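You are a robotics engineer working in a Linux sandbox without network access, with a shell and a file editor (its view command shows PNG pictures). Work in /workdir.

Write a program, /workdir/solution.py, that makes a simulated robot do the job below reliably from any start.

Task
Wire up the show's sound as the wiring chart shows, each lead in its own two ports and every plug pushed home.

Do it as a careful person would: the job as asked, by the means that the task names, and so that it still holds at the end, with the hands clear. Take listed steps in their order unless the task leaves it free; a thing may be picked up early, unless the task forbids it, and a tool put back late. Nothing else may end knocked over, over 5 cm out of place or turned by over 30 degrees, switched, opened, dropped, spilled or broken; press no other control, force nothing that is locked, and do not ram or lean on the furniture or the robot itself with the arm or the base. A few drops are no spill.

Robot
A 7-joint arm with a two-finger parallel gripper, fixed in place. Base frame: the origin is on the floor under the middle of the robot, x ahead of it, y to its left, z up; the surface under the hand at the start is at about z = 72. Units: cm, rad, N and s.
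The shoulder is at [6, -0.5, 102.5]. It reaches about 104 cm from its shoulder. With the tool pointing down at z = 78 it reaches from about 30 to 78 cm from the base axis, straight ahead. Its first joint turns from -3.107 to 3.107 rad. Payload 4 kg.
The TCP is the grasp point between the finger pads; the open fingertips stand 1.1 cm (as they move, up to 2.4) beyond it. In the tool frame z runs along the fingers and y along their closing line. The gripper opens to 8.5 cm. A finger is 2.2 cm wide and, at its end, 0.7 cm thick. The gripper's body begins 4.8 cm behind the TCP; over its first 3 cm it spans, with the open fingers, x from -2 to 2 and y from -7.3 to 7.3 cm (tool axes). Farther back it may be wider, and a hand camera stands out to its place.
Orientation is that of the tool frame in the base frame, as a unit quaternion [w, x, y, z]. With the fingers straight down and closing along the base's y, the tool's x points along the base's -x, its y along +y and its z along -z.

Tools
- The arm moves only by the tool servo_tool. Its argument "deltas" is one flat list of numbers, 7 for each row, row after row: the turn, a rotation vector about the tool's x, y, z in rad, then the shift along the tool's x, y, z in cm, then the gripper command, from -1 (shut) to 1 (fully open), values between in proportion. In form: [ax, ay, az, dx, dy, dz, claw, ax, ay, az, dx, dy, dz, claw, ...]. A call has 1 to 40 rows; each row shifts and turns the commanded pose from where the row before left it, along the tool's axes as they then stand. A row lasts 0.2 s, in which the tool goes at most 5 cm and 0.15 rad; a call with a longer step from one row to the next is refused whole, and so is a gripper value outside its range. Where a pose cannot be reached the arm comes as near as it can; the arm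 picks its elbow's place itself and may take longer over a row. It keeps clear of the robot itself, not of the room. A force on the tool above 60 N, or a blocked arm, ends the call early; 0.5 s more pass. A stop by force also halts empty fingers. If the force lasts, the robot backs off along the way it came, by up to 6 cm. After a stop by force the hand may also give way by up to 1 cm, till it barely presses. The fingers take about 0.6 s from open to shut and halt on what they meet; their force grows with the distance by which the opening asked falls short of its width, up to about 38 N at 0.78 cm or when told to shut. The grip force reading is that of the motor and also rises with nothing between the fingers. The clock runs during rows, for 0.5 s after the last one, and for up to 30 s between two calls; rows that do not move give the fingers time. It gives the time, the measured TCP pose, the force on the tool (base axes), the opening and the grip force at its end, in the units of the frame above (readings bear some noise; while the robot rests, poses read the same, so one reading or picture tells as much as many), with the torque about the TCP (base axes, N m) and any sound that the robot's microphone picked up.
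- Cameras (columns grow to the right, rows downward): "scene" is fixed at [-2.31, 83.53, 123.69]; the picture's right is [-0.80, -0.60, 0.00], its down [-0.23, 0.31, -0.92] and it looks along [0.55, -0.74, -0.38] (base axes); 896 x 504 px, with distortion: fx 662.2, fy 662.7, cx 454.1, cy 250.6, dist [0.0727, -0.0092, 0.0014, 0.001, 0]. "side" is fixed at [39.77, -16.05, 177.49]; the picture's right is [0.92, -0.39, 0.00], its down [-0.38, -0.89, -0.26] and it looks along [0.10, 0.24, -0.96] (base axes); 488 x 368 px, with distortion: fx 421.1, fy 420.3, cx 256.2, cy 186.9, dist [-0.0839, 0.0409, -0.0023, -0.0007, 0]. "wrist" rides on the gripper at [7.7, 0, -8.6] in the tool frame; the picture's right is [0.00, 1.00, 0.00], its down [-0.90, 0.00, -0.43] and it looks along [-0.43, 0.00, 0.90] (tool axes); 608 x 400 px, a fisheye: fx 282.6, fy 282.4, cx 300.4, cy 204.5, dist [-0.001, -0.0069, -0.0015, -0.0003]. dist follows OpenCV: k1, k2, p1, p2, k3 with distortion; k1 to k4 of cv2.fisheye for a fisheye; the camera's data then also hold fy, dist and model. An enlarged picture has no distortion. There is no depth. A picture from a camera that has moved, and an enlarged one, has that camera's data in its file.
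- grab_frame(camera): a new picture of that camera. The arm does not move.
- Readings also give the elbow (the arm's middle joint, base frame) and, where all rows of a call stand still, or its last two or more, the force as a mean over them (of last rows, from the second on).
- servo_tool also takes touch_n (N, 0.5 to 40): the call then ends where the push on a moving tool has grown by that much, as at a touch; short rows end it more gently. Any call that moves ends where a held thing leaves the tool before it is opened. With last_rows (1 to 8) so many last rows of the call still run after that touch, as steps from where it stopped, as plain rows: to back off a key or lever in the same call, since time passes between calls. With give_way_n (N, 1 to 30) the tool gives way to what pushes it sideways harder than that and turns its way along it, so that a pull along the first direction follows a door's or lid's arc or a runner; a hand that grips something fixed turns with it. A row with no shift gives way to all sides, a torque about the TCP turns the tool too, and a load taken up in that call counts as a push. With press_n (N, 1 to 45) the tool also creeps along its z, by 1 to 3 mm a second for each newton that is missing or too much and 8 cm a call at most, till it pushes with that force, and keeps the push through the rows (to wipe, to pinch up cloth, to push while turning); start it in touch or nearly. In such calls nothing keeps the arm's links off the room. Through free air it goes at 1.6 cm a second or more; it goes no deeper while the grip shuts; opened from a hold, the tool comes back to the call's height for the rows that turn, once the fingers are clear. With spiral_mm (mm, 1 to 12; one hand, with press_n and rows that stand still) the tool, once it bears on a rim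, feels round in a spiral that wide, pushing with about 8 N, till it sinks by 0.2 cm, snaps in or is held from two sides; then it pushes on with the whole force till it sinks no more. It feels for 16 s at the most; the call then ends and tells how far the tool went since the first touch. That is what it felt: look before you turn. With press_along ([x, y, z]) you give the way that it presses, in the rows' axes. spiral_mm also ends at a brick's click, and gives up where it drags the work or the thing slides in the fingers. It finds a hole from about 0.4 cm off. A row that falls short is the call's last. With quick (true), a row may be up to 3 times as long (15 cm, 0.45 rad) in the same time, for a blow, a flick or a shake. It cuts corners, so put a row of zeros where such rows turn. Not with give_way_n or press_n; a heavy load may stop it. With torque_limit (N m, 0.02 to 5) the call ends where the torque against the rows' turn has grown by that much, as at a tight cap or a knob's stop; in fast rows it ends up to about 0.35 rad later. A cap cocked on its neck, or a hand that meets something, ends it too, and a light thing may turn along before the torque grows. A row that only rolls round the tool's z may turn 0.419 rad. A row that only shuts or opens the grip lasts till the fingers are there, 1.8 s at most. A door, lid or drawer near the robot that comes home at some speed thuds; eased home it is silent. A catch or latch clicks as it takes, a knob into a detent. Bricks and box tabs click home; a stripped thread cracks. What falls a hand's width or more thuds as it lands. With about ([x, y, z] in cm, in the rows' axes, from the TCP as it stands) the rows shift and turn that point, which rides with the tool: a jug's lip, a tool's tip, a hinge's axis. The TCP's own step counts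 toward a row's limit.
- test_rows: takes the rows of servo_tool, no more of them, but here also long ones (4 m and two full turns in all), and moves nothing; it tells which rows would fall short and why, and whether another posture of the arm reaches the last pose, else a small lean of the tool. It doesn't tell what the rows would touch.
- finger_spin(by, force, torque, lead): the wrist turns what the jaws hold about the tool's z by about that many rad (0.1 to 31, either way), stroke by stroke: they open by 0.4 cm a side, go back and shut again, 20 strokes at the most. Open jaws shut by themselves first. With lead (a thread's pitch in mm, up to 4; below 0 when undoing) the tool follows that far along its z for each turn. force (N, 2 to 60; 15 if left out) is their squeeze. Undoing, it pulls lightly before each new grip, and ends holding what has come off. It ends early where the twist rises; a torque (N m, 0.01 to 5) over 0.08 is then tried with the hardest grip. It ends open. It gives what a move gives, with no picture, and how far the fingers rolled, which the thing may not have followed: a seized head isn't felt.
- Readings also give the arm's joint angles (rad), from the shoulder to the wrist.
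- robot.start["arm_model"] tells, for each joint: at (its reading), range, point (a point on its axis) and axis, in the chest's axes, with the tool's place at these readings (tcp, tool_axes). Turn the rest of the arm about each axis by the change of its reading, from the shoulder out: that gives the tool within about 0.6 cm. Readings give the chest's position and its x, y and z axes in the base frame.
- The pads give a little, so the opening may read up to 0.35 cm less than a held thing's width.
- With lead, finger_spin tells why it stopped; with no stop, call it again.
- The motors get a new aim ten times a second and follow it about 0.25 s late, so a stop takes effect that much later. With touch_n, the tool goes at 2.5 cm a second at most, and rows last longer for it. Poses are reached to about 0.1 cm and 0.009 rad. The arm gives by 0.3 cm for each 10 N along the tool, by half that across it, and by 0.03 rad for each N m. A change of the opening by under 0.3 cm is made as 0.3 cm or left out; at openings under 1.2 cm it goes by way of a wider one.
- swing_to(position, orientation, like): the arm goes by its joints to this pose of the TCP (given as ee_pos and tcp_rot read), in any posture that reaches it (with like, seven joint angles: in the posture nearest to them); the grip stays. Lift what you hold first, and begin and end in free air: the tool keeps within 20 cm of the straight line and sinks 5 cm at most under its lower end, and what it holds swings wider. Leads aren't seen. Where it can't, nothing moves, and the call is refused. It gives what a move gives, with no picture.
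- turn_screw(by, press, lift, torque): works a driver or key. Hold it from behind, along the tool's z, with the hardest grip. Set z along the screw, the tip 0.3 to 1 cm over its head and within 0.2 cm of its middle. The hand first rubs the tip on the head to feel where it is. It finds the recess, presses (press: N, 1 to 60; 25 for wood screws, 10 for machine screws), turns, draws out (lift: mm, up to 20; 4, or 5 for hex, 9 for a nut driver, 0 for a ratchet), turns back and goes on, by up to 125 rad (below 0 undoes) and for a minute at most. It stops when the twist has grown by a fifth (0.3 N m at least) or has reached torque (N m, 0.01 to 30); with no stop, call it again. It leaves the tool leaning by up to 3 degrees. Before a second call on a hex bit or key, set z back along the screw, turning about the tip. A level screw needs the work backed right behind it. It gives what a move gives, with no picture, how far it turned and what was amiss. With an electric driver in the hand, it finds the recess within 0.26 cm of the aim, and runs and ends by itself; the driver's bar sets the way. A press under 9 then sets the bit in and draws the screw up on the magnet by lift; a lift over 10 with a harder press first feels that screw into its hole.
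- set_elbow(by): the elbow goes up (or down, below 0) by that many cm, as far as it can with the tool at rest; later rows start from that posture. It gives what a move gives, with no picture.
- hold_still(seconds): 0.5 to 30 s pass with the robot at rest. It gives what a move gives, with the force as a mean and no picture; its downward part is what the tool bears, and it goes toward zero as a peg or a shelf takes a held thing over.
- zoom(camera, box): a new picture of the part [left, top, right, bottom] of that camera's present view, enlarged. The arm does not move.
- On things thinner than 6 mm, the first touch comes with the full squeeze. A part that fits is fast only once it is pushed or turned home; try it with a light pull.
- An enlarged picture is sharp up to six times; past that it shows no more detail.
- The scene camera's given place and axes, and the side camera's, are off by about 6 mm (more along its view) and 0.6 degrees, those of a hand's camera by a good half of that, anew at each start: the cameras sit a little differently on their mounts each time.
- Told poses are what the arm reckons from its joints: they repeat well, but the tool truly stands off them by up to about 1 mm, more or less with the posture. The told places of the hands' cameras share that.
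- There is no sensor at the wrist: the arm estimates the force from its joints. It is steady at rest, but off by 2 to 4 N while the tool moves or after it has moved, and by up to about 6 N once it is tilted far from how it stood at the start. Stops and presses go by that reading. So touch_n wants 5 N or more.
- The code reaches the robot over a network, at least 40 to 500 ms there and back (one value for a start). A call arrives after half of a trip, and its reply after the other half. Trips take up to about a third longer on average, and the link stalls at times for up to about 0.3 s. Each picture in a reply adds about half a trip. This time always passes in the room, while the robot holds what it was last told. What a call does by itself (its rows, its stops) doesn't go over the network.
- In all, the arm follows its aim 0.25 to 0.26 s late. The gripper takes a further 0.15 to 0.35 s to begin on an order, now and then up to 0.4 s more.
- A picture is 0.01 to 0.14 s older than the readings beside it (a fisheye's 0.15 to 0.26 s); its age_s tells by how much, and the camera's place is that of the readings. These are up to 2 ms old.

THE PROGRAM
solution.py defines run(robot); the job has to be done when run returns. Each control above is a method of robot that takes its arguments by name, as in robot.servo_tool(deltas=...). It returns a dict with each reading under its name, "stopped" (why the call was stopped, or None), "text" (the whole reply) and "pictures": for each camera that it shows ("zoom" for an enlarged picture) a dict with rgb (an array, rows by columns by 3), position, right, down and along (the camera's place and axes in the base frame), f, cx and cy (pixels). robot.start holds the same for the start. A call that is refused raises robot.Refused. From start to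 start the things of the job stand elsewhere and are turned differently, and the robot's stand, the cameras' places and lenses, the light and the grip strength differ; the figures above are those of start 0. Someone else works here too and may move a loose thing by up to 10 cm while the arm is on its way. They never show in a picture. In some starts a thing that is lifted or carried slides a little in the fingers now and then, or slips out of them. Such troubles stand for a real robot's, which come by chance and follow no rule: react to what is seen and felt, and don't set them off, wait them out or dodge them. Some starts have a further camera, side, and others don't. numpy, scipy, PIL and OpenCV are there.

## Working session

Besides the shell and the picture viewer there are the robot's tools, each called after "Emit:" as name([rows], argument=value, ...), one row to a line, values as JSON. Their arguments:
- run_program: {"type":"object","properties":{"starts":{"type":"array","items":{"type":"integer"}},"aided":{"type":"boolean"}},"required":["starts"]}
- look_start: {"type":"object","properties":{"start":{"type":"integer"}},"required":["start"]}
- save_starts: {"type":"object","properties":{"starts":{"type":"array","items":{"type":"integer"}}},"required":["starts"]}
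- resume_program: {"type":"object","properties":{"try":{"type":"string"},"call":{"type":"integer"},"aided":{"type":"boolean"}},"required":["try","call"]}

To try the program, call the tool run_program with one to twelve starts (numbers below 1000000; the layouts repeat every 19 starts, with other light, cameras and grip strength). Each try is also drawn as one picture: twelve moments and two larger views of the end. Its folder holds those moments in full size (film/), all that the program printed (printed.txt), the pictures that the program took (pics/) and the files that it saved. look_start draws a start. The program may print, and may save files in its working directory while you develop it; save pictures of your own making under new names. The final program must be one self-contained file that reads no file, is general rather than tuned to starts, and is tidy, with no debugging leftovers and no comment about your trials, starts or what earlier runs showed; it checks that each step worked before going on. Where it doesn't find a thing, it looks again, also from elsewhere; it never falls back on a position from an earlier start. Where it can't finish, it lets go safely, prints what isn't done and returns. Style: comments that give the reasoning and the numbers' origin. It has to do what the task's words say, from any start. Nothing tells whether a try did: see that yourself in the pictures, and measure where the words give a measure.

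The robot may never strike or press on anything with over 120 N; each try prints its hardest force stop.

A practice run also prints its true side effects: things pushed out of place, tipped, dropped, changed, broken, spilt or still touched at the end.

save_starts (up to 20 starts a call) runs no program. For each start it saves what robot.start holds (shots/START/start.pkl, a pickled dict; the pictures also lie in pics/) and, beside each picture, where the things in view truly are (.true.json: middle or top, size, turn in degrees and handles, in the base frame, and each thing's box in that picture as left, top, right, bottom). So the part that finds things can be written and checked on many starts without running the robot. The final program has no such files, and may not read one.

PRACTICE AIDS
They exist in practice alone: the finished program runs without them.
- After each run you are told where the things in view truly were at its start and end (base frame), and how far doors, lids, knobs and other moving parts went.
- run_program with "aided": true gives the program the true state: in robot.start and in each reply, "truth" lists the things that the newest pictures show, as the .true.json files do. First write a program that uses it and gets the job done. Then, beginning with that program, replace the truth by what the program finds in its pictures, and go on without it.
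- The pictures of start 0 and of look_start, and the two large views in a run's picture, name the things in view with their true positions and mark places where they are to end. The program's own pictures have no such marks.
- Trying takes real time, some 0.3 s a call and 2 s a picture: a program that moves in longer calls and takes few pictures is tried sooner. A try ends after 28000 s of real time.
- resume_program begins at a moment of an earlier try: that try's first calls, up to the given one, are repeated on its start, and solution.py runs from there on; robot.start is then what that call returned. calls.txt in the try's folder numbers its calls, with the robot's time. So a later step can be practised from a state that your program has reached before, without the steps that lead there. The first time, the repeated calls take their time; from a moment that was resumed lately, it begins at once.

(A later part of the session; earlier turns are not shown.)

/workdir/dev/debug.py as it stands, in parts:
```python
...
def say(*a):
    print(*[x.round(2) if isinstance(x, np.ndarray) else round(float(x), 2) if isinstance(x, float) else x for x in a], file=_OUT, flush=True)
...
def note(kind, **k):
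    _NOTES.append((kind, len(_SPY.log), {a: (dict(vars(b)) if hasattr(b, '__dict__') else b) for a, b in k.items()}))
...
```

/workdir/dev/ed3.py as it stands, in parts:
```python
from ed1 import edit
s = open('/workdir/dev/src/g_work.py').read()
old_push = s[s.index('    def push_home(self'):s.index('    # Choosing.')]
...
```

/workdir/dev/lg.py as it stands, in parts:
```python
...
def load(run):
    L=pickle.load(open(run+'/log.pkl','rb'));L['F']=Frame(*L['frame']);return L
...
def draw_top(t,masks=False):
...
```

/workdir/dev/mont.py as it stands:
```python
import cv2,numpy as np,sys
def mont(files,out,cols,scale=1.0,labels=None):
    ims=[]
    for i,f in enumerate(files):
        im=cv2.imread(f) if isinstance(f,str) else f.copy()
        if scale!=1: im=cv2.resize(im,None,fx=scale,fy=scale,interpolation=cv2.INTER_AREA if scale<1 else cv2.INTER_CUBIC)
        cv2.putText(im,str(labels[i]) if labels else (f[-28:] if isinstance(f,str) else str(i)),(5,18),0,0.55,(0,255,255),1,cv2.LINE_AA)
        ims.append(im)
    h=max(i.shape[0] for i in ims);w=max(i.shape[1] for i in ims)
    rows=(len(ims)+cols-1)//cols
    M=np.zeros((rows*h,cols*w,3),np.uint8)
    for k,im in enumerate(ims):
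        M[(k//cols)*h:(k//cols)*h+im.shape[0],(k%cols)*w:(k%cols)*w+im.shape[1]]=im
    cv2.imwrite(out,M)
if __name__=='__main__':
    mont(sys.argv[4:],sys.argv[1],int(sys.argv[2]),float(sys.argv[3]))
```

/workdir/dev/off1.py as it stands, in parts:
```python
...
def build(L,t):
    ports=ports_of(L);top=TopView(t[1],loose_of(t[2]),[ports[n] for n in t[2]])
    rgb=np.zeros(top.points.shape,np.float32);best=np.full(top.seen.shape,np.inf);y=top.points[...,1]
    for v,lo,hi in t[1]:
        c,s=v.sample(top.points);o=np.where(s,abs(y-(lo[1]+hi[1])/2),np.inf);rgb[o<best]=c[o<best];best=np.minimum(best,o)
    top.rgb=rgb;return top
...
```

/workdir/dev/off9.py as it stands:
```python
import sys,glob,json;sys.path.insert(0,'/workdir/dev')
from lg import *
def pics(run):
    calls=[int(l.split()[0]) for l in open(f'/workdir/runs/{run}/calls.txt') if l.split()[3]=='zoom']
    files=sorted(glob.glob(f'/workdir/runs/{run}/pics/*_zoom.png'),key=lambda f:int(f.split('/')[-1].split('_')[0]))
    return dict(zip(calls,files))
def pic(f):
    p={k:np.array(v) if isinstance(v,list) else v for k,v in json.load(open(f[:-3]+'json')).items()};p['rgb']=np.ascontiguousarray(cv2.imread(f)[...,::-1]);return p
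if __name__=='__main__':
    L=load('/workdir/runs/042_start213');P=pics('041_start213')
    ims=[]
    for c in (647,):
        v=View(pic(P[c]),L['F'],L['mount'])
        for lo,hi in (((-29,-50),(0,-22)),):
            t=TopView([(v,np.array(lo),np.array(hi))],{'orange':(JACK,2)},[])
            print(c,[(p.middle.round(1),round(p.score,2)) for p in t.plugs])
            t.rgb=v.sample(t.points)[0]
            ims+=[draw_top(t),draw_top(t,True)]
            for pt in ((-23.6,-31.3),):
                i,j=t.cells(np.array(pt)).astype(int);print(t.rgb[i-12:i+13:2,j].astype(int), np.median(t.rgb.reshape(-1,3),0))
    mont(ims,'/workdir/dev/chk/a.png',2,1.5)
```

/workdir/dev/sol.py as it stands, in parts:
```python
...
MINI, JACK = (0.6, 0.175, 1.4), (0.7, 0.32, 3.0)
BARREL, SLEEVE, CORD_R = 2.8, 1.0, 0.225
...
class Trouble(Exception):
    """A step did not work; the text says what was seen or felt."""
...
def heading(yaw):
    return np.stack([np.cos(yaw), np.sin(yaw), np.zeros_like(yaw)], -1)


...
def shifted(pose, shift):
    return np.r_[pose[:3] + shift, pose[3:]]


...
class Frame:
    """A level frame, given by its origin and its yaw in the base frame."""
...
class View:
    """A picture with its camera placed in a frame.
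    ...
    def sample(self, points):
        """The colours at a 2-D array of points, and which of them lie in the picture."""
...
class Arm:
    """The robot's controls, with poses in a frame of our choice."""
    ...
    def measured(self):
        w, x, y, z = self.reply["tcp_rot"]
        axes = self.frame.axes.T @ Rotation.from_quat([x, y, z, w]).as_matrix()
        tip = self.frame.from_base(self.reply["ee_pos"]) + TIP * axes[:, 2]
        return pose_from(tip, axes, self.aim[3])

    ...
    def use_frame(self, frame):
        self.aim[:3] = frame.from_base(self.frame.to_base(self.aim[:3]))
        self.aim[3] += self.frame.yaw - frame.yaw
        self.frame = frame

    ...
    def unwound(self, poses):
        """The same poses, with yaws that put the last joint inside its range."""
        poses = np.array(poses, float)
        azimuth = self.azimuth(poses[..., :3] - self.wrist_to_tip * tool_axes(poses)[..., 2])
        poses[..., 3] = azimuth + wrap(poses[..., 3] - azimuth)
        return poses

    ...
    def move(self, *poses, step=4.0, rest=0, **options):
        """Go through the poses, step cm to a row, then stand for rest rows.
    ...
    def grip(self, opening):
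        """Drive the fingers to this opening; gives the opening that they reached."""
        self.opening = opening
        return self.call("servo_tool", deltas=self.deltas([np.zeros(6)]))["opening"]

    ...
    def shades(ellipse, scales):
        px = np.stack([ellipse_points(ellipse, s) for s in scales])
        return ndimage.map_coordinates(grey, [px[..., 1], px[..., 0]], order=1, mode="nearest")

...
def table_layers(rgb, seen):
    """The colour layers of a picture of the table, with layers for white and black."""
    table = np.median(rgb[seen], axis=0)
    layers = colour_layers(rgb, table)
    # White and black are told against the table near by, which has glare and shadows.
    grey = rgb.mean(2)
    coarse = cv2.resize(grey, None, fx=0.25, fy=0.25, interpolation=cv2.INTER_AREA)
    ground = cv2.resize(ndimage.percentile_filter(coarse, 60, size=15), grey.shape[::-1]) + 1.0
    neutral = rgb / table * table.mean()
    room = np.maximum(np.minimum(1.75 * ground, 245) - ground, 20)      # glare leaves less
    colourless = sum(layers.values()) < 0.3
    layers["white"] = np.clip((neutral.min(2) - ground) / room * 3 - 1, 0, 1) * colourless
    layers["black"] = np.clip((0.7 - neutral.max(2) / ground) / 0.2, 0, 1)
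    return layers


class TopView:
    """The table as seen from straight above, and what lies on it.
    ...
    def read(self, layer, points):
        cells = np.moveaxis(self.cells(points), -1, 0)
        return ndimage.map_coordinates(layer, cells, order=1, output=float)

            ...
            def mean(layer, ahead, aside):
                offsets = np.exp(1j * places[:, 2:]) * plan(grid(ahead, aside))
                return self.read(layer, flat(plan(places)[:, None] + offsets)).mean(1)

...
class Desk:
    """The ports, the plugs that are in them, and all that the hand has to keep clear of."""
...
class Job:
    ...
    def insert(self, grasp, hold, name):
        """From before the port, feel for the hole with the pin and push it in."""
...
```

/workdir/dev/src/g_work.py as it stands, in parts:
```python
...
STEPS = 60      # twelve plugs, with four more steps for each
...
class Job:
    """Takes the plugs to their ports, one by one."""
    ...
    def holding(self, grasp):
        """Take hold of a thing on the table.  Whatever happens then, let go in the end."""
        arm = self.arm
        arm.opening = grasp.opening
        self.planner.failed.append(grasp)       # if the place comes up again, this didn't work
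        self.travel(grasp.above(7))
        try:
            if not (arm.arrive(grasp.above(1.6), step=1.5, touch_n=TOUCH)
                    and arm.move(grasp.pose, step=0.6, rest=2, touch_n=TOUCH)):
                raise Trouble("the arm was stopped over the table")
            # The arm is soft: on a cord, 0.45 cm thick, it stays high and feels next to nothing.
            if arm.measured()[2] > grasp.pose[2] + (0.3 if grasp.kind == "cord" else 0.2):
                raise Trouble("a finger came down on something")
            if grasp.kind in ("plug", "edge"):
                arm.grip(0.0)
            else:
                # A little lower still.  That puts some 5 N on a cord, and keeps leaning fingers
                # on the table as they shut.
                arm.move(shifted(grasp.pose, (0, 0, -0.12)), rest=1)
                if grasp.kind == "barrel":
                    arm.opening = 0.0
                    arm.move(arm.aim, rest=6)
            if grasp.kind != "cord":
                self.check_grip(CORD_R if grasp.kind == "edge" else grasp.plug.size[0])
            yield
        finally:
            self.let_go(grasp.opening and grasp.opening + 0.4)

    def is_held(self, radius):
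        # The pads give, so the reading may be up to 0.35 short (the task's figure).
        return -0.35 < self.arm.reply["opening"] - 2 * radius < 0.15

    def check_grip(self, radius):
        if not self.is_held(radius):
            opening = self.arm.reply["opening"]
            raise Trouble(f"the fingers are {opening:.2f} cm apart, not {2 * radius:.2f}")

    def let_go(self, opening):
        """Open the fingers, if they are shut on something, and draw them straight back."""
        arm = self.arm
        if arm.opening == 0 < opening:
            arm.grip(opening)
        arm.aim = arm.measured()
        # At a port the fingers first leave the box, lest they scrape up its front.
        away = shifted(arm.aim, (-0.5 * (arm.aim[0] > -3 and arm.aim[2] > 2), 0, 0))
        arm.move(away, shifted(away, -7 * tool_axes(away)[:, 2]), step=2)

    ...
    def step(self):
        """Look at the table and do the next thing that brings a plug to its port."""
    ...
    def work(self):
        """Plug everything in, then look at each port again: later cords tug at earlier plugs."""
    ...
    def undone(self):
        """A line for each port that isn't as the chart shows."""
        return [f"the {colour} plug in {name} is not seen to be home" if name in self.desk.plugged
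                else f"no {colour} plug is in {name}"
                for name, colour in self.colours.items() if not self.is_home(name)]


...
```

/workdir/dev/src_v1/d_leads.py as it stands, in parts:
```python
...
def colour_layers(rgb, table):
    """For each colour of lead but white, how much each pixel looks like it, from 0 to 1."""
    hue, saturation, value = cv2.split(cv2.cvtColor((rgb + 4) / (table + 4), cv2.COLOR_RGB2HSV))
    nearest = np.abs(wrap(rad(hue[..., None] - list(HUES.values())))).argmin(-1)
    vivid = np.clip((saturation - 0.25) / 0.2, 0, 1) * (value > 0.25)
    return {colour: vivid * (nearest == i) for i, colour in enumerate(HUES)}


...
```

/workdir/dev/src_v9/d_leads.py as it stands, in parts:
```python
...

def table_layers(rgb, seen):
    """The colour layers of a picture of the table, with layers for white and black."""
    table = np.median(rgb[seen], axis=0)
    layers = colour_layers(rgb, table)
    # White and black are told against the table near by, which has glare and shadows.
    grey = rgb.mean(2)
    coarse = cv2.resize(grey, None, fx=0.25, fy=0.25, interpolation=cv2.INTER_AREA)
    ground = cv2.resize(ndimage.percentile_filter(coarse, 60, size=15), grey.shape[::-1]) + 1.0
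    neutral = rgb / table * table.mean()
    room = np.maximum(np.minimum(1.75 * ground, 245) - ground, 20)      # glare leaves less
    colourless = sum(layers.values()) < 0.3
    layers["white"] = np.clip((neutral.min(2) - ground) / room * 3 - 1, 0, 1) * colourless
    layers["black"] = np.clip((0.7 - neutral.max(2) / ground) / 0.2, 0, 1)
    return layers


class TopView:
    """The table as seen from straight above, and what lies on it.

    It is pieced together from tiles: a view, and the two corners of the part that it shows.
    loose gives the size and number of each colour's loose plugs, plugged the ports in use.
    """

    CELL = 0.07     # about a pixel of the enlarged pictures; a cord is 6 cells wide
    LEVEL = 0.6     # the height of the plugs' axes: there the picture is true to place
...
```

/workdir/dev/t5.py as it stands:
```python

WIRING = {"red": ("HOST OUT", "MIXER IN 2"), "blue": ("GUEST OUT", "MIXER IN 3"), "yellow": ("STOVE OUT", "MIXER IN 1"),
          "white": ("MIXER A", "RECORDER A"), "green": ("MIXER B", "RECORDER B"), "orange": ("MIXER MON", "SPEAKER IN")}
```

View /workdir/dev/chk/a.png

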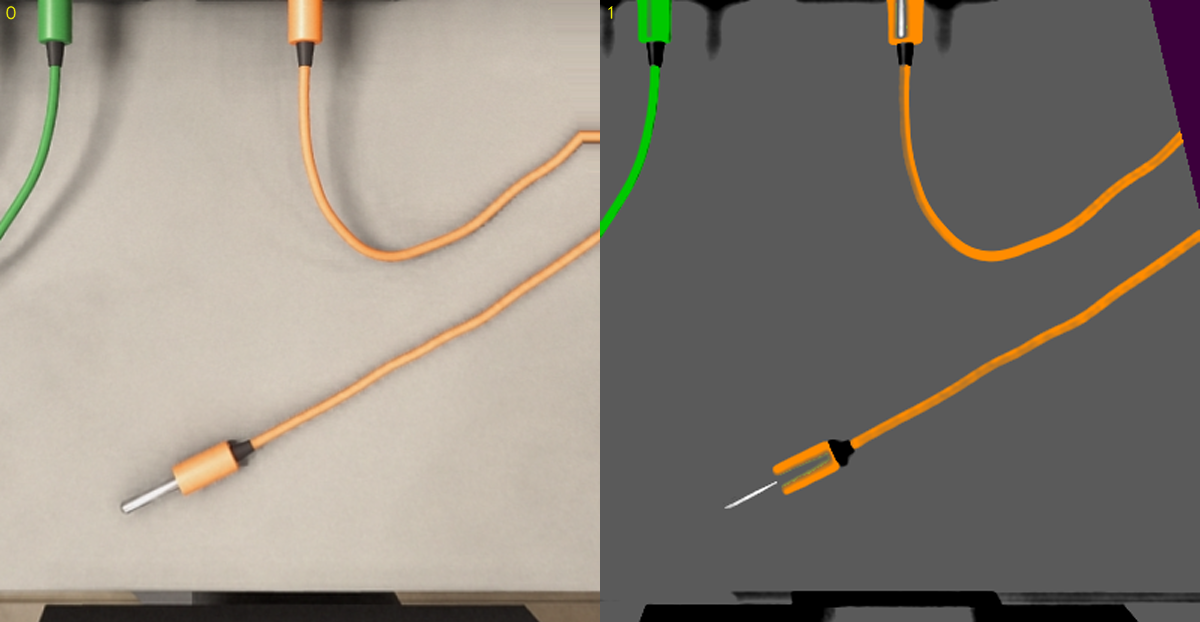

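```bash
cd /workdir; cp dev/sol.py dev/sol_old.py; python3 - <<'E'
import re
p='dev/src/d_leads.py';s=open(p).read()
old='''    neutral = rgb / table * table.mean()
'''
new='''    neutral = rgb / table * table.mean()
    # Glare washes the colour out of a stripe along a barrel, up to 0.8 cm (11 cells) wide.
    # That stripe is brighter than the table, still tinted, and has the full colour both sides.
    tint = 1 - neutral.min(2) / (neutral.max(2) + 1)
    washed = (neutral.max(2) > 1.08 * ground) * np.clip((tint - 0.08) / 0.06, 0, 1)
    for layer in layers.values():
        between = cv2.morphologyEx(layer, cv2.MORPH_CLOSE, np.ones((11, 11)))
        layer += np.clip(washed * between - sum(layers.values()), 0, 1)
'''
assert old in s
open(p,'w').write(s.replace(old,new))
E
dev/build.sh final; python3 dev/off9.py | head -1; cat > dev/off10.py <<'E'
import sys,glob,pickle;sys.path.insert(0,'/workdir/dev')
import numpy as np, sol as N, sol_old as O
from multiprocessing import Pool
W={"red": ("HOST OUT", "MIXER IN 2"), "blue": ("GUEST OUT", "MIXER IN 3"), "yellow": ("STOVE OUT", "MIXER IN 1"),"white": ("MIXER A", "RECORDER A"), "green": ("MIXER B", "RECORDER B"), "orange": ("MIXER MON", "SPEAKER IN")}
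def one(run):
    import cv2;cv2.setNumThreads(1)
    L=pickle.load(open(run+'/log.pkl','rb'));out=[]
    ports=[k['ports'] for kd,n,k in L['notes'] if kd=='ports'][0]
    for kd,n,k in L['notes']:
        if kd!='top':continue
        res=[]
        for M in (O,N):
            F=M.Frame(*L['frame'])
            loose={c:(M.MINI if c in('red','blue','yellow') else M.JACK,sum(x not in k['plugged'] for x in e)) for c,e in W.items()}
            loose={c:v for c,v in loose.items() if v[1]}
            t=M.TopView([(M.View(p,F,L['mount']),lo,hi) for _,p,lo,hi in k['tiles']],loose,[ports[x] for x in k['plugged']])
            res.append([(p.colour,p.middle,p.yaw,p.score) for p in t.plugs])
        out.append((run,n,len(k['tiles']),*res))
    return out
if __name__=='__main__':
    runs=[r for r in sorted(glob.glob('/workdir/runs/03[13]_*')+glob.glob('/workdir/runs/042_*'))]
    with Pool(4) as p: R=sum(p.map(one,runs,1),[])
    pickle.dump(R,open('/workdir/dev/cmp.pkl','wb'))
E
nproc; free -g | head -2; time python3 dev/off10.py
```

```text
1951 solution.py
647 [(array([-21.8, -31.7,   0.7]), np.float64(0.87)), (array([ -0.6, -36.3,   0.7]), np.float64(0.42))]
2
               total        used        free      shared  buff/cache   available
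Mem:               3           0           3           0           0           3
real	4m41.776s
user	8m50.172s
sys	0m11.781s
```

```bash
cd /workdir; cat > dev/cmp.py <<'E'
import pickle,numpy as np
R=pickle.load(open('/workdir/dev/cmp.pkl','rb'));D=[];n=0
for run,c,nt,old,new in R:
    for a in old:
        b=[b for b in new if b[0]==a[0] and np.linalg.norm(a[1]-b[1])<0.6]
        if not b: print('LOST',run[-13:],c,nt,a[0],a[1][:2].round(1),round(a[3],2))
        else: b=b[0];D.append((np.linalg.norm(a[1]-b[1]),abs((a[2]-b[2]+np.pi)%(2*np.pi)-np.pi),b[3]-a[3],a[3]))
    for b in new:
        if not [a for a in old if b[0]==a[0] and np.linalg.norm(a[1]-b[1])<0.6]: print('NEW',run[-13:],c,nt,b[0],b[1][:2].round(1),round(b[3],2))
D=np.array(D);print(len(R),len(D));print(np.percentile(D,[0,1,50,90,99,100],axis=0).round(3));print(D[D[:,2]>0.15].round(2)[:,2:].tolist())
E
python3 dev/cmp.py
```

```text
NEW s/031_start44 267 3 orange [-12.5 -21.6] 0.62
NEW s/031_start44 425 4 orange [-20.7 -34.4] 0.61
NEW s/031_start44 453 4 orange [-20.7 -34.4] 0.84
NEW s/031_start44 489 4 orange [-20.7 -34.4] 0.37
NEW s/031_start44 529 4 orange [-20.7 -34.3] 0.88
NEW s/031_start44 569 4 orange [-20.8 -34.4] 0.59
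NEW s/031_start44 632 4 orange [-20.8 -34.4] 0.38
NEW s/031_start44 660 4 orange [-20.8 -34.4] 0.73
NEW s/031_start44 695 4 orange [-20.8 -34.4] 0.72
NEW s/031_start44 731 4 orange [-20.8 -34.3] 0.85
NEW s/031_start44 768 4 orange [-23.4 -29.7] 0.45
NEW s/031_start52 333 4 orange [-14.3 -10.7] 0.48
NEW s/031_start53 141 3 orange [-10.5 -19.9] 0.54
NEW s/031_start53 545 4 orange [-10.9 -21.9] 0.56
NEW /033_start137 61 3 orange [-16.  -21.1] 0.68
NEW /033_start137 89 3 orange [-15.9 -21.1] 0.84
NEW /033_start137 116 3 orange [-15.9 -21.1] 0.66
NEW /033_start137 116 3 orange [-12.2 -17.2] 0.57
NEW /033_start137 368 4 orange [-16.2 -22.7] 0.5
NEW /033_start137 378 3 orange [-16.3 -22.7] 0.56
NEW /033_start137 437 3 green [-10.9 -20.4] 0.77
NEW /033_start137 437 3 orange [-16.1 -22.8] 0.55
NEW /033_start137 581 4 orange [-16.1 -22.7] 0.69
NEW /033_start137 633 4 orange [-14.1 -18.1] 0.38
NEW /033_start137 728 3 orange [-13.8 -19.8] 0.7
NEW /033_start137 756 3 orange [-13.8 -19.7] 0.72
NEW /033_start137 815 1 orange [-16.3 -21.4] 0.55
NEW /033_start137 839 3 orange [-17.  -20.3] 0.84
LOST /033_start151 97 3 yellow [-3.7 13.3] 0.74
NEW /033_start151 97 3 yellow [-12.  -10.1] 0.8
NEW /033_start151 97 3 orange [-15.9  -9.7] 0.43
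NEW /033_start151 126 3 orange [-12.  -10.1] 0.39
NEW /033_start151 177 4 orange [-14.7 -25. ] 0.93
NEW /033_start151 216 3 orange [-14.7 -25.1] 0.58
NEW /033_start151 235 3 orange [-15.  -23.9] 0.81
NEW /042_start213 59 3 orange [-12.1 -17.3] 0.94
NEW /042_start213 59 3 orange [-15.9 -21.1] 0.9
NEW /042_start213 88 3 orange [-15.9 -21.1] 0.93
NEW /042_start213 115 3 orange [-15.9 -21. ] 0.94
NEW /042_start213 147 3 orange [-16.  -21.3] 0.9
NEW /042_start213 250 4 orange [-16.1 -21.3] 0.34
NEW /042_start213 308 4 orange [-14.2 -22.4] 0.4
NEW /042_start213 341 4 orange [-14.3 -27.3] 0.42
NEW /042_start213 400 4 orange [-15.6 -21.9] 0.53
720 2985
[[ 0.     0.    -0.032  0.288]
 [ 0.     0.     0.     0.428]
 [ 0.     0.     0.     0.97 ]
 [ 0.01   0.002  0.006  1.   ]
 [ 0.062  0.028  0.143  1.   ]
 [ 0.299  0.128  0.513  1.   ]]
[[0.17, 0.67], [0.51, 0.38], [0.16, 0.41], [0.16, 0.4], [0.18, 0.41], [0.18, 0.41], [0.31, 0.45], [0.2, 0.65], [0.34, 0.29], [0.17, 0.52], [0.17, 0.71], [0.16, 0.39], [0.26, 0.37], [0.19, 0.63], [0.17, 0.56], [0.43, 0.46], [0.38, 0.56], [0.21, 0.3], [0.2, 0.33], [0.17, 0.77], [0.33, 0.37], [0.42, 0.48], [0.17, 0.75], [0.18, 0.5], [0.22, 0.61], [0.16, 0.7], [0.15, 0.76], [0.32, 0.6], [0.32, 0.59], [0.3, 0.42]]
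```

```bash
cd /workdir; cat > dev/off11.py <<'E'
import sys,glob,pickle;sys.path.insert(0,'/workdir/dev')
from lg import *
import os
cases=[('033_start151',97,(-12,-10.1)),('033_start151',97,(-15.9,-9.7)),('031_start44',489,(-20.7,-34.4)),('042_start213',250,(-16.1,-21.3)),('033_start137',437,(-10.9,-20.4)),('031_start52',333,(-14.3,-10.7))]
if not os.path.exists('/workdir/dev/cases.pkl'):
    out=[]
    for run,c,pt in cases:
        L=load('/workdir/runs/'+run);k=[k for kd,n,k in L['notes'] if kd=='top' and n==c][0]
        out.append((k,L['frame'],L['mount']))
    pickle.dump(out,open('/workdir/dev/cases.pkl','wb'))
ims=[];ims2=[]
for (run,c,pt),(k,fr,mount) in zip(cases,pickle.load(open('/workdir/dev/cases.pkl','rb'))):
    tiles=[(View(p,Frame(*fr),mount),lo,hi) for _,p,lo,hi in k['tiles']]
    t=TopView(tiles,{'orange':(JACK,2),'yellow':(MINI,2),'green':(JACK,2)},[])
    v=min(tiles,key=lambda x:abs((x[1][1]+x[2][1])/2-pt[1]))[0]
    t.rgb=v.sample(t.points)[0]
    a,b=draw_top(t),draw_top(t,True);x,y=t.px(np.array(pt))
    ims.append(a[y-50:y+50,x-50:x+50]);ims2.append(b[y-50:y+50,x-50:x+50])
    p=[p for p in t.plugs if np.linalg.norm(p.middle[:2]-pt)<0.7];print(run,c,[(q.colour,round(q.score,2)) for q in p])
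    if len(sys.argv)>1 and p:
        p=p[0];pts=p.middle+np.linspace(-0.7,0.7,11)[:,None]*heading(p.yaw+np.pi/2);pts[:,2]=0.6
        rgb=v.sample(pts[None])[0];tab=np.median(t.rgb[:,max(0,t.rgb.shape[1]-x-100):t.rgb.shape[1]-x+100].reshape(-1,3),0).astype(np.float32)
        h=cv2.cvtColor((rgb+4)/(tab+4),cv2.COLOR_RGB2HSV)[0];print(' tab',tab,'R',rgb[0,:,0].astype(int),'\n H',h[:,0].round(),'S',h[:,1].round(2),'V',h[:,2].round(2))
mont(ims+ims2,'/workdir/dev/chk/a.png',6,2.1)
E
python3 dev/off11.py v
```

```text
033_start151 97 [('yellow', np.float64(0.8))]
 tab [211. 190. 167.] R [172 241 255 255 255 255 255 255 255 255 254] 
 H [20. 26. 33. 37. 40. 43. 45. 45. 44. 39. 34.] S [0.19 0.62 0.68 0.58 0.49 0.41 0.37 0.36 0.39 0.49 0.58] V [0.82 1.14 1.2  1.2  1.2  1.2  1.2  1.2  1.2  1.2  1.2 ]
033_start151 97 [('orange', np.float64(0.43))]
 tab [210. 190. 167.] R [220 253 255 255 255 255 255 255 255 254 238] 
 H [22. 30. 34. 37. 41. 44. 44. 44. 42. 37. 30.] S [0.5  0.72 0.64 0.53 0.44 0.39 0.37 0.37 0.42 0.52 0.41] V [1.05 1.2  1.21 1.21 1.21 1.21 1.21 1.21 1.21 1.21 1.13]
031_start44 489 [('orange', np.float64(0.37))]
 tab [216. 203. 190.] R [250 252 254 255 255 255 254 255 255 242 151] 
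 H [36. 42. 50. 73. 51. 43. 38. 35. 29. 25. 19.] S [0.4  0.38 0.24 0.13 0.24 0.36 0.43 0.5  0.66 0.75 0.5 ] V [1.15 1.16 1.17 1.21 1.18 1.18 1.17 1.18 1.18 1.12 0.7 ]
042_start213 250 [('orange', np.float64(0.34))]
 tab [219. 207. 193.] R [248 255 255 255 255 254 255 254 255 249 119] 
 H [32. 38. 41. 44. 45. 44. 41. 37. 34. 27. 20.] S [0.5  0.47 0.39 0.34 0.32 0.34 0.4  0.48 0.59 0.66 0.44] V [1.13 1.16 1.16 1.16 1.16 1.16 1.16 1.16 1.16 1.13 0.55]
033_start137 437 [('green', np.float64(0.77))]
 tab [225. 214. 200.] R [255 255 255 255 255 255 255 253 254 252 255] 
 H [210. 209. 210. 211. 213. 215. 218. 213. 213. 209. 213.] S [0.08 0.09 0.09 0.1  0.1  0.1  0.1  0.1  0.11 0.1  0.1 ] V [1.24 1.24 1.25 1.25 1.26 1.25 1.26 1.25 1.26 1.25 1.26]
031_start52 333 [('orange', np.float64(0.48)), ('yellow', np.float64(0.49))]
 tab [218. 200. 189.] R [235 255 254 255 255 255 254 255 255 255 203] 
 H [29. 34. 36. 39. 43. 44. 43. 41. 37. 33. 27.] S [0.57 0.64 0.56 0.47 0.38 0.37 0.38 0.4  0.5  0.64 0.52] V [1.08 1.17 1.16 1.17 1.17 1.17 1.16 1.17 1.17 1.17 0.93]
```

View /workdir/dev/chk/a.png

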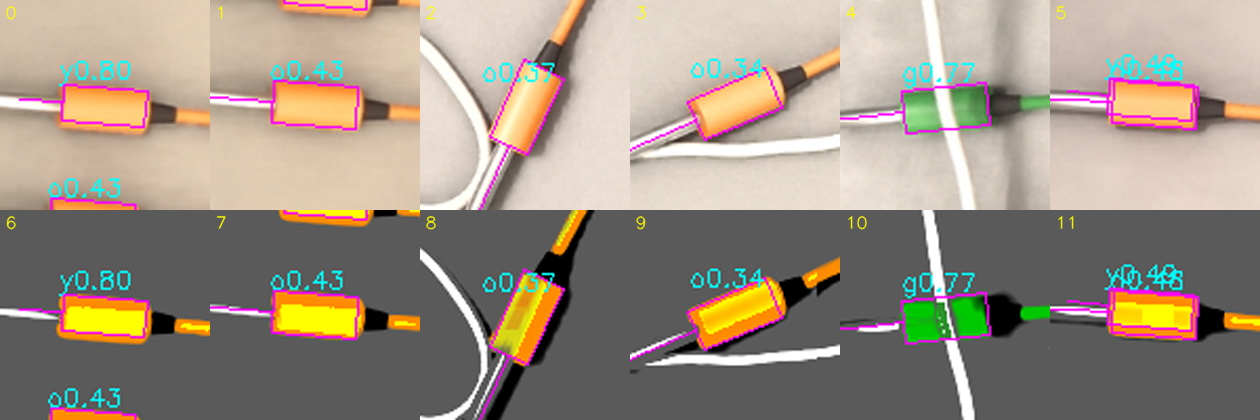

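```bash
cd /workdir; cat > dev/off12.py <<'E'
import sys,glob,pickle;sys.path.insert(0,'/workdir/dev')
from lg import *
R=pickle.load(open('/workdir/dev/cmp.pkl','rb'));cur=None;out={'yellow':[],'orange':[],'red':[]}
for run,c,nt,old,new in R:
    if run!=cur:L=load(run);cur=run;T={n:k for kd,n,k in L['notes'] if kd=='top'}
    k=T[c]
    for col,m,yaw,sc in new:
        if col not in out or sc<0.3 or (col=='yellow' and (sc<0.85)):continue
        _,p,lo,hi=min(k['tiles'],key=lambda x:abs((x[2][1]+x[3][1])/2-m[1]))
        v=View(p,L['F'],L['mount'])
        xs,ys=np.meshgrid(np.linspace(lo[0],hi[0],40),np.linspace(lo[1],hi[1],40));rgb,seen=v.sample(np.dstack([xs,ys,0*xs+.6]));tab=np.median(rgb[seen],0)
        r=.7 if col=='orange' else .6
        pts=m+np.linspace(-r,r,13)[None,:,None]*heading(yaw+np.pi/2)+np.linspace(-1,1,5)[:,None,None]*heading(yaw)
        rgb=v.sample(pts)[0];out[col].append((run,c,rgb,tab))
pickle.dump(out,open('/workdir/dev/prof.pkl','wb'))
E
python3 dev/off12.py; python3 - <<'E'
import pickle,numpy as np,cv2
out=pickle.load(open('/workdir/dev/prof.pkl','rb'))
im=np.full((500,1000,3),255,np.uint8)
for col,bgr in (('yellow',(0,170,0)),('orange',(0,0,255)),('red',(255,0,0))):
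    n=0
    for run,c,rgb,tab in out[col]:
        q=(rgb+4)/(tab+4);h=cv2.cvtColor(q.astype(np.float32),cv2.COLOR_RGB2HSV);cl=rgb[...,0]>248
        n+=cl.mean()>0.3
        for a,b,k in zip(h.reshape(-1,3),q.reshape(-1,3),cl.ravel()):
            if a[1]>0.2 and a[0]<70:
                if k: cv2.circle(im,(int(a[0]*7),int(499-(b[1]-b[2])*400)),1,bgr,-1)
                else: cv2.circle(im,(500+int(a[0]*7),int(499-(b[1]-b[2])*400)),0,bgr,-1)
    print(col,len(out[col]),n)
for y in np.arange(0,1.2,.2):cv2.putText(im,'%.1f'%y,(0,int(499-y*400)),0,.4,(0,0,0))
for x in range(0,70,10):
    for o in (0,500):cv2.putText(im,str(x),(o+x*7,12),0,.4,(0,0,0))
cv2.imwrite('/workdir/dev/chk/a.png',im)
E
```

```text
yellow 365 101
orange 457 352
red 438 4
```

View /workdir/dev/chk/a.png

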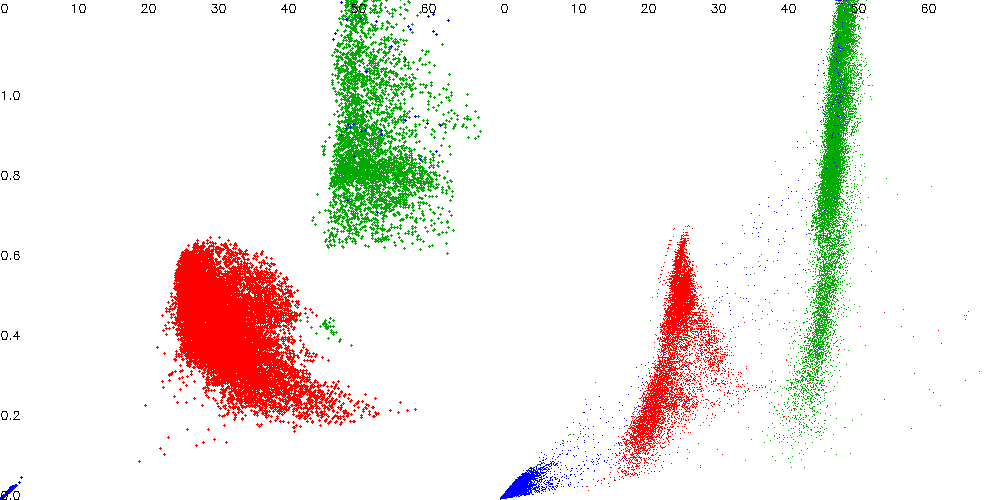

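```bash
cd /workdir; python3 - <<'E'
p='dev/src/d_leads.py';s=open(p).read()
a=s.index('def table_layers');b=s.index('class TopView')
new='''def undo_glare(layers, rgb, shades):
    """Mend the colour layers where there is glare; shades are rgb with the table as 1."""
    # Once its red is saturated, orange turns yellow.  In true yellow the green is then
    # saturated too, or exceeds the blue by over 0.6; in orange it does by 0.2 to 0.55.
    orange = (rgb[..., 0] > 248) & (rgb[..., 1] < 245) & (shades[..., 1] - shades[..., 2] < 0.58)
    layers["orange"] += layers["yellow"] * orange
    layers["yellow"] *= ~orange
    # Along a barrel a stripe of up to 0.8 cm, or 11 cells, loses most of its colour.  It is
    # brighter than the table, still tinted, and has the full colour on both sides.
    tint = 1 - shades.min(2) / shades.max(2)
    washed = (shades.max(2) > 1.08) * np.clip((tint - 0.08) / 0.06, 0, 1)
    for layer in layers.values():
        between = cv2.morphologyEx(layer, cv2.MORPH_CLOSE, np.ones((11, 11)))
        layer += np.clip(washed * between - sum(layers.values()), 0, 1)


def table_layers(rgb, seen):
    """The colour layers of a picture of the table, with layers for white and black."""
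    table = np.median(rgb[seen], axis=0)
    layers = colour_layers(rgb, table)
    undo_glare(layers, rgb, (rgb + 4) / (table + 4))
    # White and black are told against the table near by, which has glare and shadows.
    grey = rgb.mean(2)
    coarse = cv2.resize(grey, None, fx=0.25, fy=0.25, interpolation=cv2.INTER_AREA)
    ground = cv2.resize(ndimage.percentile_filter(coarse, 60, size=15), grey.shape[::-1]) + 1.0
    neutral = rgb / table * table.mean()
    room = np.maximum(np.minimum(1.75 * ground, 245) - ground, 20)      # glare leaves less
    colourless = sum(layers.values()) < 0.3
    layers["white"] = np.clip((neutral.min(2) - ground) / room * 3 - 1, 0, 1) * colourless
    layers["black"] = np.clip((0.7 - neutral.max(2) / ground) / 0.2, 0, 1)
    return layers


'''
open(p,'w').write(s[:a]+new+s[b:])
E
dev/build.sh final; python3 dev/off9.py | head -1; python3 dev/off11.py; cp dev/chk/a.png dev/chk/b.png; python3 dev/off10.py; python3 dev/cmp.py | cut -c1-400; cat dev/src/f_measure.py | grep -n "colour_layers\|def "
```

```text
1961 solution.py
647 [(array([-21.8, -31.7,   0.7]), np.float64(0.87)), (array([ -0.6, -36.4,   0.7]), np.float64(0.42))]
033_start151 97 [('orange', np.float64(0.97))]
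033_start151 97 [('orange', np.float64(0.95))]
031_start44 489 [('orange', np.float64(0.72))]
042_start213 250 [('orange', np.float64(0.83))]
033_start137 437 [('green', np.float64(0.74))]
031_start52 333 [('orange', np.float64(0.98))]
NEW s/031_start44 149 1 orange [-12.4 -21.3] 0.35
NEW s/031_start44 203 3 orange [-12.5 -21.7] 0.77
NEW s/031_start44 247 4 orange [-12.5 -21.8] 0.85
NEW s/031_start44 267 3 orange [-12.6 -21.6] 0.99
NEW s/031_start44 337 4 orange [-12.6 -21.8] 0.39
NEW s/031_start44 399 4 orange [-13.9 -27.3] 0.93
NEW s/031_start44 425 4 orange [-20.7 -34.4] 0.77
NEW s/031_start44 453 4 orange [-20.7 -34.4] 0.85
NEW s/031_start44 489 4 orange [-20.7 -34.4] 0.72
NEW s/031_start44 529 4 orange [-20.7 -34.3] 0.89
NEW s/031_start44 569 4 orange [-20.8 -34.4] 0.75
NEW s/031_start44 632 4 orange [-20.8 -34.4] 0.69
NEW s/031_start44 660 4 orange [-20.8 -34.4] 0.78
NEW s/031_start44 695 4 orange [-20.8 -34.4] 0.79
NEW s/031_start44 731 4 orange [-20.8 -34.3] 0.86
NEW s/031_start44 768 4 orange [-23.5 -29.6] 0.86
NEW s/031_start52 314 3 orange [-14.2 -10.6] 0.95
NEW s/031_start52 333 4 orange [-14.3 -10.6] 0.98
LOST s/031_start53 98 1 yellow [-11.5  -6.1] 0.62
LOST s/031_start53 98 1 yellow [-7.6 -6.2] 0.36
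NEW s/031_start53 141 3 orange [-10.5 -19.9] 0.94
NEW s/031_start53 156 4 orange [-10.5 -20. ] 0.95
NEW s/031_start53 187 4 orange [-12.7 -22. ] 0.93
NEW s/031_start53 518 4 orange [-11.7 -24.7] 0.75
NEW s/031_start53 545 4 orange [-11.  -21.9] 0.55
NEW /033_start137 61 3 orange [-16.  -21.1] 0.92
NEW /033_start137 89 3 orange [-15.9 -21.1] 0.91
NEW /033_start137 116 3 orange [-15.9 -21.1] 0.92
NEW /033_start137 116 3 orange [-12.2 -17.2] 0.8
NEW /033_start137 368 4 orange [-16.2 -22.7] 0.75
NEW /033_start137 378 3 orange [-16.3 -22.7] 0.68
NEW /033_start137 437 3 green [-10.9 -20.4] 0.74
NEW /033_start137 437 3 orange [-16.1 -22.8] 0.65
NEW /033_start137 581 4 orange [-16.1 -22.7] 0.72
NEW /033_start137 633 4 orange [-14.  -18.2] 0.67
NEW /033_start137 728 3 orange [-13.9 -19.7] 0.93
NEW /033_start137 756 3 orange [-13.9 -19.7] 0.92
NEW /033_start137 815 1 orange [-16.3 -21.4] 0.99
NEW /033_start137 839 3 orange [-17.  -20.3] 0.9
LOST /033_start145 89 1 yellow [-15.1  -5.6] 0.79
LOST /033_start145 89 1 yellow [-11.3  -6.5] 0.75
LOST /033_start145 114 3 yellow [-15.2 -23. ] 0.86
NEW /033_start145 114 3 yellow [-3.5  8.5] 0.84
NEW /033_start145 114 3 orange [-15.2 -23.2] 0.96
LOST /033_start145 169 4 yellow [-15.  -23.2] 0.76
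NEW /033_start145 169 4 yellow [-3.4  8.4] 0.72
NEW /033_start145 169 4 orange [-15.2 -23.1] 0.93
NEW /033_start145 325 4 orange [-11.  -19.3] 0.82
NEW /033_start145 381 4 orange [-11.1 -13.3] 0.91
NEW /033_start145 429 4 orange [-12.1 -18.7] 0.87
NEW /033_start151 97 3 orange [-12.1 -10.1] 0.97
NEW /033_start151 97 3 orange [-15.9  -9.7] 0.95
NEW /033_start151 126 3 orange [-12.1 -10. ] 0.97
NEW /033_start151 126 3 orange [-15.8  -9.7] 0.96
NEW /033_start151 177 4 orange [-14.7 -25. ] 0.94
NEW /033_start151 216 3 orange [-14.7 -25.1] 0.68
NEW /033_start151 235 3 orange [-15.  -23.9] 0.92
NEW /042_start213 59 3 orange [-12.1 -17.3] 0.94
NEW /042_start213 59 3 orange [-15.9 -21.1] 0.93
NEW /042_start213 88 3 orange [-15.9 -21.1] 0.93
NEW /042_start213 115 3 orange [-15.9 -21. ] 0.94
NEW /042_start213 147 3 orange [-16.  -21.3] 0.9
NEW /042_start213 250 4 orange [-16.  -21.4] 0.83
NEW /042_start213 308 4 orange [-14.2 -22.5] 0.68
NEW /042_start213 341 4 orange [-14.3 -27.3] 0.75
NEW /042_start213 400 4 orange [-15.6 -22. ] 0.67
720 2980
[[ 0.     0.    -0.032  0.288]
 [ 0.     0.    -0.     0.429]
 [ 0.     0.     0.     0.97 ]
 [ 0.008  0.002  0.004  1.   ]
 [ 0.061  0.032  0.295  1.   ]
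 [ 0.303  0.115  0.568  1.   ]]
[[0.29, 0.67], [0.46, 0.48], [0.51, 0.38], [0.34, 0.63], [0.26, 0.58], [0.18, 0.68], [0.35, 0.64], [0.18, 0.33], [0.29, 0.66], [0.2, 0.8], [0.28, 0.72], [0.22, 0.72], [0.26, 0.51], [0.17, 0.62], [0.18, 0.61], [0.31, 0.64], [0.29, 0.7], [0.29, 0.69], [0.32, 0.53], [0.28, 0.57], [0.3, 0.63], [0.32, 0.45], [0.17, 0.41], [0.16, 0.41], [0.38, 0.45], [0.2, 0.65], [0.37, 0.52], [0.57, 0.32], [0.35, 0.29]
9:def outline_fit(view, size, fronts, axes, width, with_pin):
22:    def rim(ahead, radius, degrees):
26:    def colours(out):
48:def measure_hold(view, pose, hold, size):
58:    def best_of(guesses, width):
82:def measure_gap(view, port, size):
```

View /workdir/dev/chk/b.png

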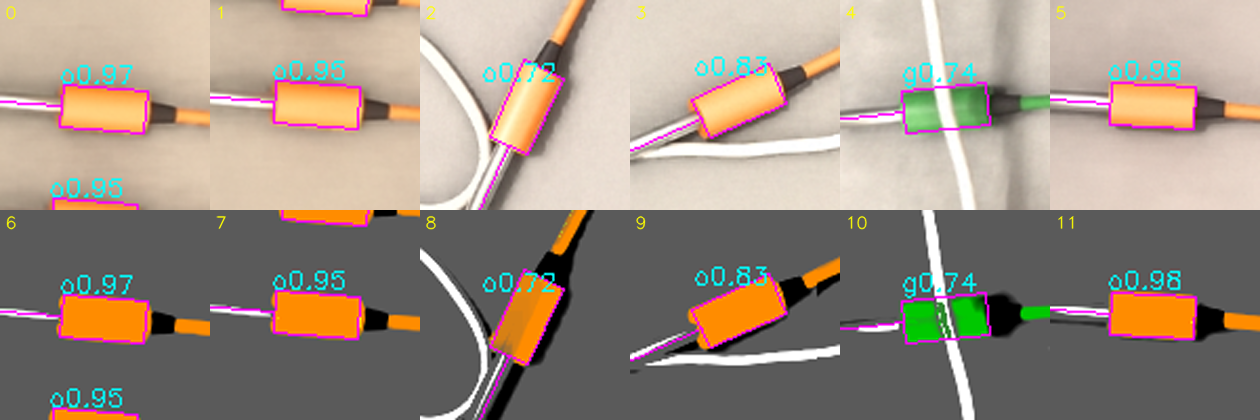

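```bash
cd /workdir; python3 - <<'E'
p='dev/src/g_work.py';s=open(p).read()
a=s.index('            if grasp.kind in ("plug", "edge"):');b=s.index('    def is_held')
new='''            if grasp.kind in ("cord", "barrel"):
                # A little lower still.  That puts some 5 N on a cord, and keeps leaning fingers
                # on the table as they shut.
                arm.move(shifted(grasp.pose, (0, 0, -0.12)), rest=1)
            if grasp.kind in ("plug", "barrel"):
                self.feel_barrel(grasp.plug.size[0])
            if grasp.kind != "cord":
                arm.grip(0.0)
                self.check_grip(CORD_R if grasp.kind == "edge" else grasp.plug.size[0])
            yield
        finally:
            self.let_go(grasp.opening and grasp.opening + 0.4)

    def feel_barrel(self, radius):
        """Close the fingers gently to just over a barrel's width, to feel that it is alone.

        A cord beside it adds 0.2 to 0.3 cm.  Under the full squeeze that cord is a wedge,
        which shoots the barrel out and jolts the hand.  0.3 cm is the fingers' least step.
        """
        arm, loose = self.arm, 2 * radius + 0.1
        for opening in np.arange(loose, arm.opening - 0.2, 0.3)[::-1]:
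            reached = arm.grip(opening)
            say('FEEL', opening, reached, arm.reply['grip_force'])
            if reached > opening + 0.08 or arm.reply["stopped"]:
                raise Trouble("something is caught between a finger and the barrel")

'''
s=s[:a]+new+s[b:]
old='''        if arm.opening == 0 < opening:
            arm.grip(opening)
'''
new='''        if opening > arm.opening + 0.5:
            arm.grip(opening)
'''
assert old in s
s=s.replace(old,new).replace('"""Open the fingers, if they are shut on something, and draw them straight back."""','"""Open the fingers, if they have closed on something, and draw them straight back."""')
open(p,'w').write(s)
E
cat > dev/resume2.sh <<'X'
#!/bin/bash
# resume2.sh LOGRUN STEPS "open ports (python list)" [extra python] : go on with the job; frame and ports from another try of the same start
cd /workdir
cat > dev/t6.py <<F

def run(robot):
    import pickle
    L = pickle.load(open('/workdir/runs/$1/log.pkl', 'rb')); now = robot.start; robot.start = L['start']
    arm = Arm(robot); arm.use_frame(Frame(*L['frame'])); arm.mount = L['mount']; arm.reply = now
    arm.aim = arm.unwound(arm.measured()); arm.opening = now['opening'] * (now['opening'] > 0.3)
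    desk = Desk([k['ports'] for kd, n, k in L['notes'] if kd == 'ports'][0]); note('ports', ports=desk.ports)
    del L
    for name in desk.ports:
        if name not in $3: desk.plugged[name] = 0.0
    global STEPS; STEPS = $2
    job = Job(arm, desk, WIRING); job.heard = set(desk.plugged); $4
    job.work(); print(job.undone())
F
dev/build.sh dev/t5.py dev/t6.py
X
chmod +x dev/resume2.sh; dev/resume2.sh 042_start213 2 '["MIXER MON"]' 'job.tries["orange"] = 3'
```

```text
2052 solution.py
```

Emit:
resume_program(try="041_start213", call=678)

```text
start 213: the program ran to its end; ended at 1223 s after 33 calls; force stops 0; side effects: none; picture: runs/051_start213/film.png
truly, at the start (base frame, cm): red lead middle [53.0, -37.8, 72.4]; red plug middle [38.8, -34.0, 72.6], turned -51.0 degrees; red plug middle [37.9, -37.7, 72.6], turned 72.0 degrees; blue lead middle [60.3, -21.2, 72.3]; blue plug middle [45.5, -24.4, 72.6], turned 101.0 degrees; blue plug middle [46.8, -28.0, 72.6], turned 63.0 degrees; yellow lead middle [66.2, -32.8, 72.3]; yellow plug middle [51.2, -34.9, 72.6], turned -74.0 degrees; yellow plug middle [52.2, -38.5, 72.6], turned 62.0 degrees; white lead middle [19.3, -24.0, 72.3]; white plug middle [34.2, -20.0, 72.7], turned 99.0 degrees; white plug middle [35.3, -23.6, 72.7], turned -69.0 degrees; green lead middle [10.7, -38.4, 72.4]; green plug middle [26.6, -38.5, 72.7], turned 91.0 degrees; green plug middle [26.0, -41.9, 72.7], turned 84.0 degrees; orange lead middle [7.1, -35.9, 72.7]
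truly, at the end (base frame, cm): red lead middle [65.5, -38.2, 74.2]; red plug middle [75.5, -42.3, 76.0], turned 180.0 degrees; red plug middle [46.9, -42.3, 76.0], turned 0.0 degrees; blue lead middle [55.1, -30.4, 73.8]; blue plug middle [67.5, -42.3, 76.0], turned 179.0 degrees; blue plug middle [42.5, -42.3, 76.0], turned 144.0 degrees; yellow lead middle [54.8, -27.5, 73.9]; yellow plug middle [51.3, -42.3, 76.0], turned 179.0 degrees; yellow plug middle [59.5, -42.3, 76.0], turned 31.0 degrees; white lead middle [27.2, -29.3, 73.8]; white plug middle [19.2, -43.1, 76.0], turned -178.0 degrees; white plug middle [36.5, -43.1, 76.0], turned -12.0 degrees; green lead middle [23.0, -29.3, 73.8]; green plug middle [14.4, -43.1, 76.0], turned -1.0 degrees; green plug middle [32.1, -43.1, 76.0], turned -174.0 degrees; orange lead middle [4.2, -22.0, 66.4]
['no orange plug is in MIXER MON']
```

```bash
cd /workdir; cut -c1-330 runs/051_start213/debug.txt | grep -v zoom; python3 dev/mont.py dev/chk/a.png 2 0.8 $(ls runs/051_start213/film/* | sed -n '4p;5p;6p;10p')
```

```text
  #2 servo t=1172/5 [-18.08 -31.09  27.53] [-0.  0. -0.] F[1. 3. 1.] o=0.00 q=[-1.6 -0.1 -0.1  2.  -0.   1.2 -0.1]  stops so far: 1
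  #5 servo t=1176/14 [-20.08  -2.11  26.3 ] [-0. 10. -0.] F[-3.  1.  2.] o=0.00 q=[-1.   0.2 -0.6  1.8  0.3  1.1 -1.3]  stops so far: 1
  #8 servo t=1179/22 [-20.01  20.88  26.21] [-0. 10. -0.] F[-1.  2.  0.] o=0.00 q=[-0.6  0.7 -0.6  1.   0.5  1.5 -1.5]  stops so far: 1
  #9 servo t=1181/26 [-20.2   20.97  26.47] [ 0. 10. -0.] F[-1.  3.  0.] o=0.00 q=[-0.6  0.7 -0.6  1.   0.5  1.5 -1.5]  stops so far: 1
SCAN 
ENDS orange [array([-30.1, -35.7])]
HAUL orange [-29.9  -36.66  -0.8 ] [-180.   20.  -10.] [-20. -33.  21. -10.  40.] [ -7. -28.  26. -30.  40.] [ -8. -19.  19. -30.  30.] [-15. -15.   7. -20.  20.]
  #12 servo t=1188/42 [-29.77 -37.98   6.29] [-180.   20.  -10.] F[1. 4. 2.] o=3.49 q=[-1.8  0.5  0.2  2.4 -0.2  0.6 -2.5]  stops so far: 1
  #13 servo t=1190/45 [-29.82 -37.87   6.17] [-180.   20.  -10.] F[1. 4. 3.] o=3.49 q=[-1.8  0.5  0.2  2.4 -0.2  0.6 -2.5]  stops so far: 1
  #14 servo t=1192/50 [-29.81 -37.23   2.44] [-180.   20.  -10.] F[-3.  2.  1.] o=3.49 q=[-1.8  0.6  0.2  2.5 -0.3  0.5 -2.5] {'touch_n': 12} out of reach, approached as far as the arm can: row 3 (row 3: the arm would meet the robot's body; short by 0.3 cm and 0.0 rad) | stops so far: 1
  #15 servo t=1194/53 [-27.47 -38.37   8.92] [-180.   20.  -10.] F[-0.  3.  1.] o=3.49 q=[-1.7  0.4  0.2  2.3 -0.2  0.8 -2.6]  stops so far: 1
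TROUBLE the arm was stopped over the table
  #17 servo t=1198/56 [-23.1  -30.19  26.39] [-90.  10.   0.] F[-0.  3.  1.] o=3.49 q=[-1.3 -0.2 -0.1  2.1  0.2  1.2 -2. ]  stops so far: 1
  #20 servo t=1202/60 [-26.63 -11.96  25.5 ] [-0. 20. -0.] F[-1.  3.  2.] o=3.49 q=[-0.8 -0.1 -0.5  2.2  0.3  1.  -1.4]  stops so far: 1
  #23 servo t=1206/62 [-26.68  10.99  25.48] [-0. 20. -0.] F[-1.  3. -1.] o=3.49 q=[-0.5  0.5 -0.5  1.6  0.6  1.3 -1.8]  stops so far: 1
  #26 servo t=1208/65 [-26.68  26.98  25.38] [-0. 20. -0.] F[-1.  2.  1.] o=3.49 q=[-0.3  0.8 -0.5  0.9  0.7  1.5 -1.7]  stops so far: 1
  #27 servo t=1210/66 [-26.59  27.03  25.59] [ 0. 20. -0.] F[-1.  4. -1.] o=3.49 q=[-0.3  0.8 -0.5  0.9  0.7  1.5 -1.7]  stops so far: 1
SCAN 
ENDS orange [array([-30.4, -35.6])]
HAUL orange [-29.9 -36.7  -0.8] [-180.   20.  -10.] [-20. -33.  21. -10.  40.] [ -7. -28.  26. -30.  40.] [ -8. -19.  19. -30.  30.] [-15. -15.   7. -20.  20.]
  #30 servo t=1218/72 [-29.67 -37.93   6.19] [-180.   20.  -10.] F[-2.  4.  0.] o=3.49 q=[-1.8  0.5  0.2  2.4 -0.2  0.6 -2.5]  stops so far: 1
  #31 servo t=1219/72 [-29.81 -37.93   6.2 ] [-180.   20.  -10.] F[-1.  3.  2.] o=3.49 q=[-1.8  0.5  0.2  2.4 -0.2  0.6 -2.5]  stops so far: 1
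  #32 servo t=1222/74 [-29.94 -37.26   2.46] [-180.   20.  -10.] F[1. 4. 2.] o=3.49 q=[-1.8  0.6  0.2  2.5 -0.3  0.5 -2.4] {'touch_n': 12} out of reach, approached as far as the arm can: row 4 (row 4: the arm would meet the robot's body; short by 1.4 cm and 0.0 rad) | stops so far: 1
  #33 servo t=1223/75 [-27.46 -38.4    8.95] [-180.   20.  -10.] F[1. 4. 0.] o=3.49 q=[-1.7  0.4  0.3  2.3 -0.2  0.8 -2.5]  stops so far: 1
TROUBLE the arm was stopped over the table
```

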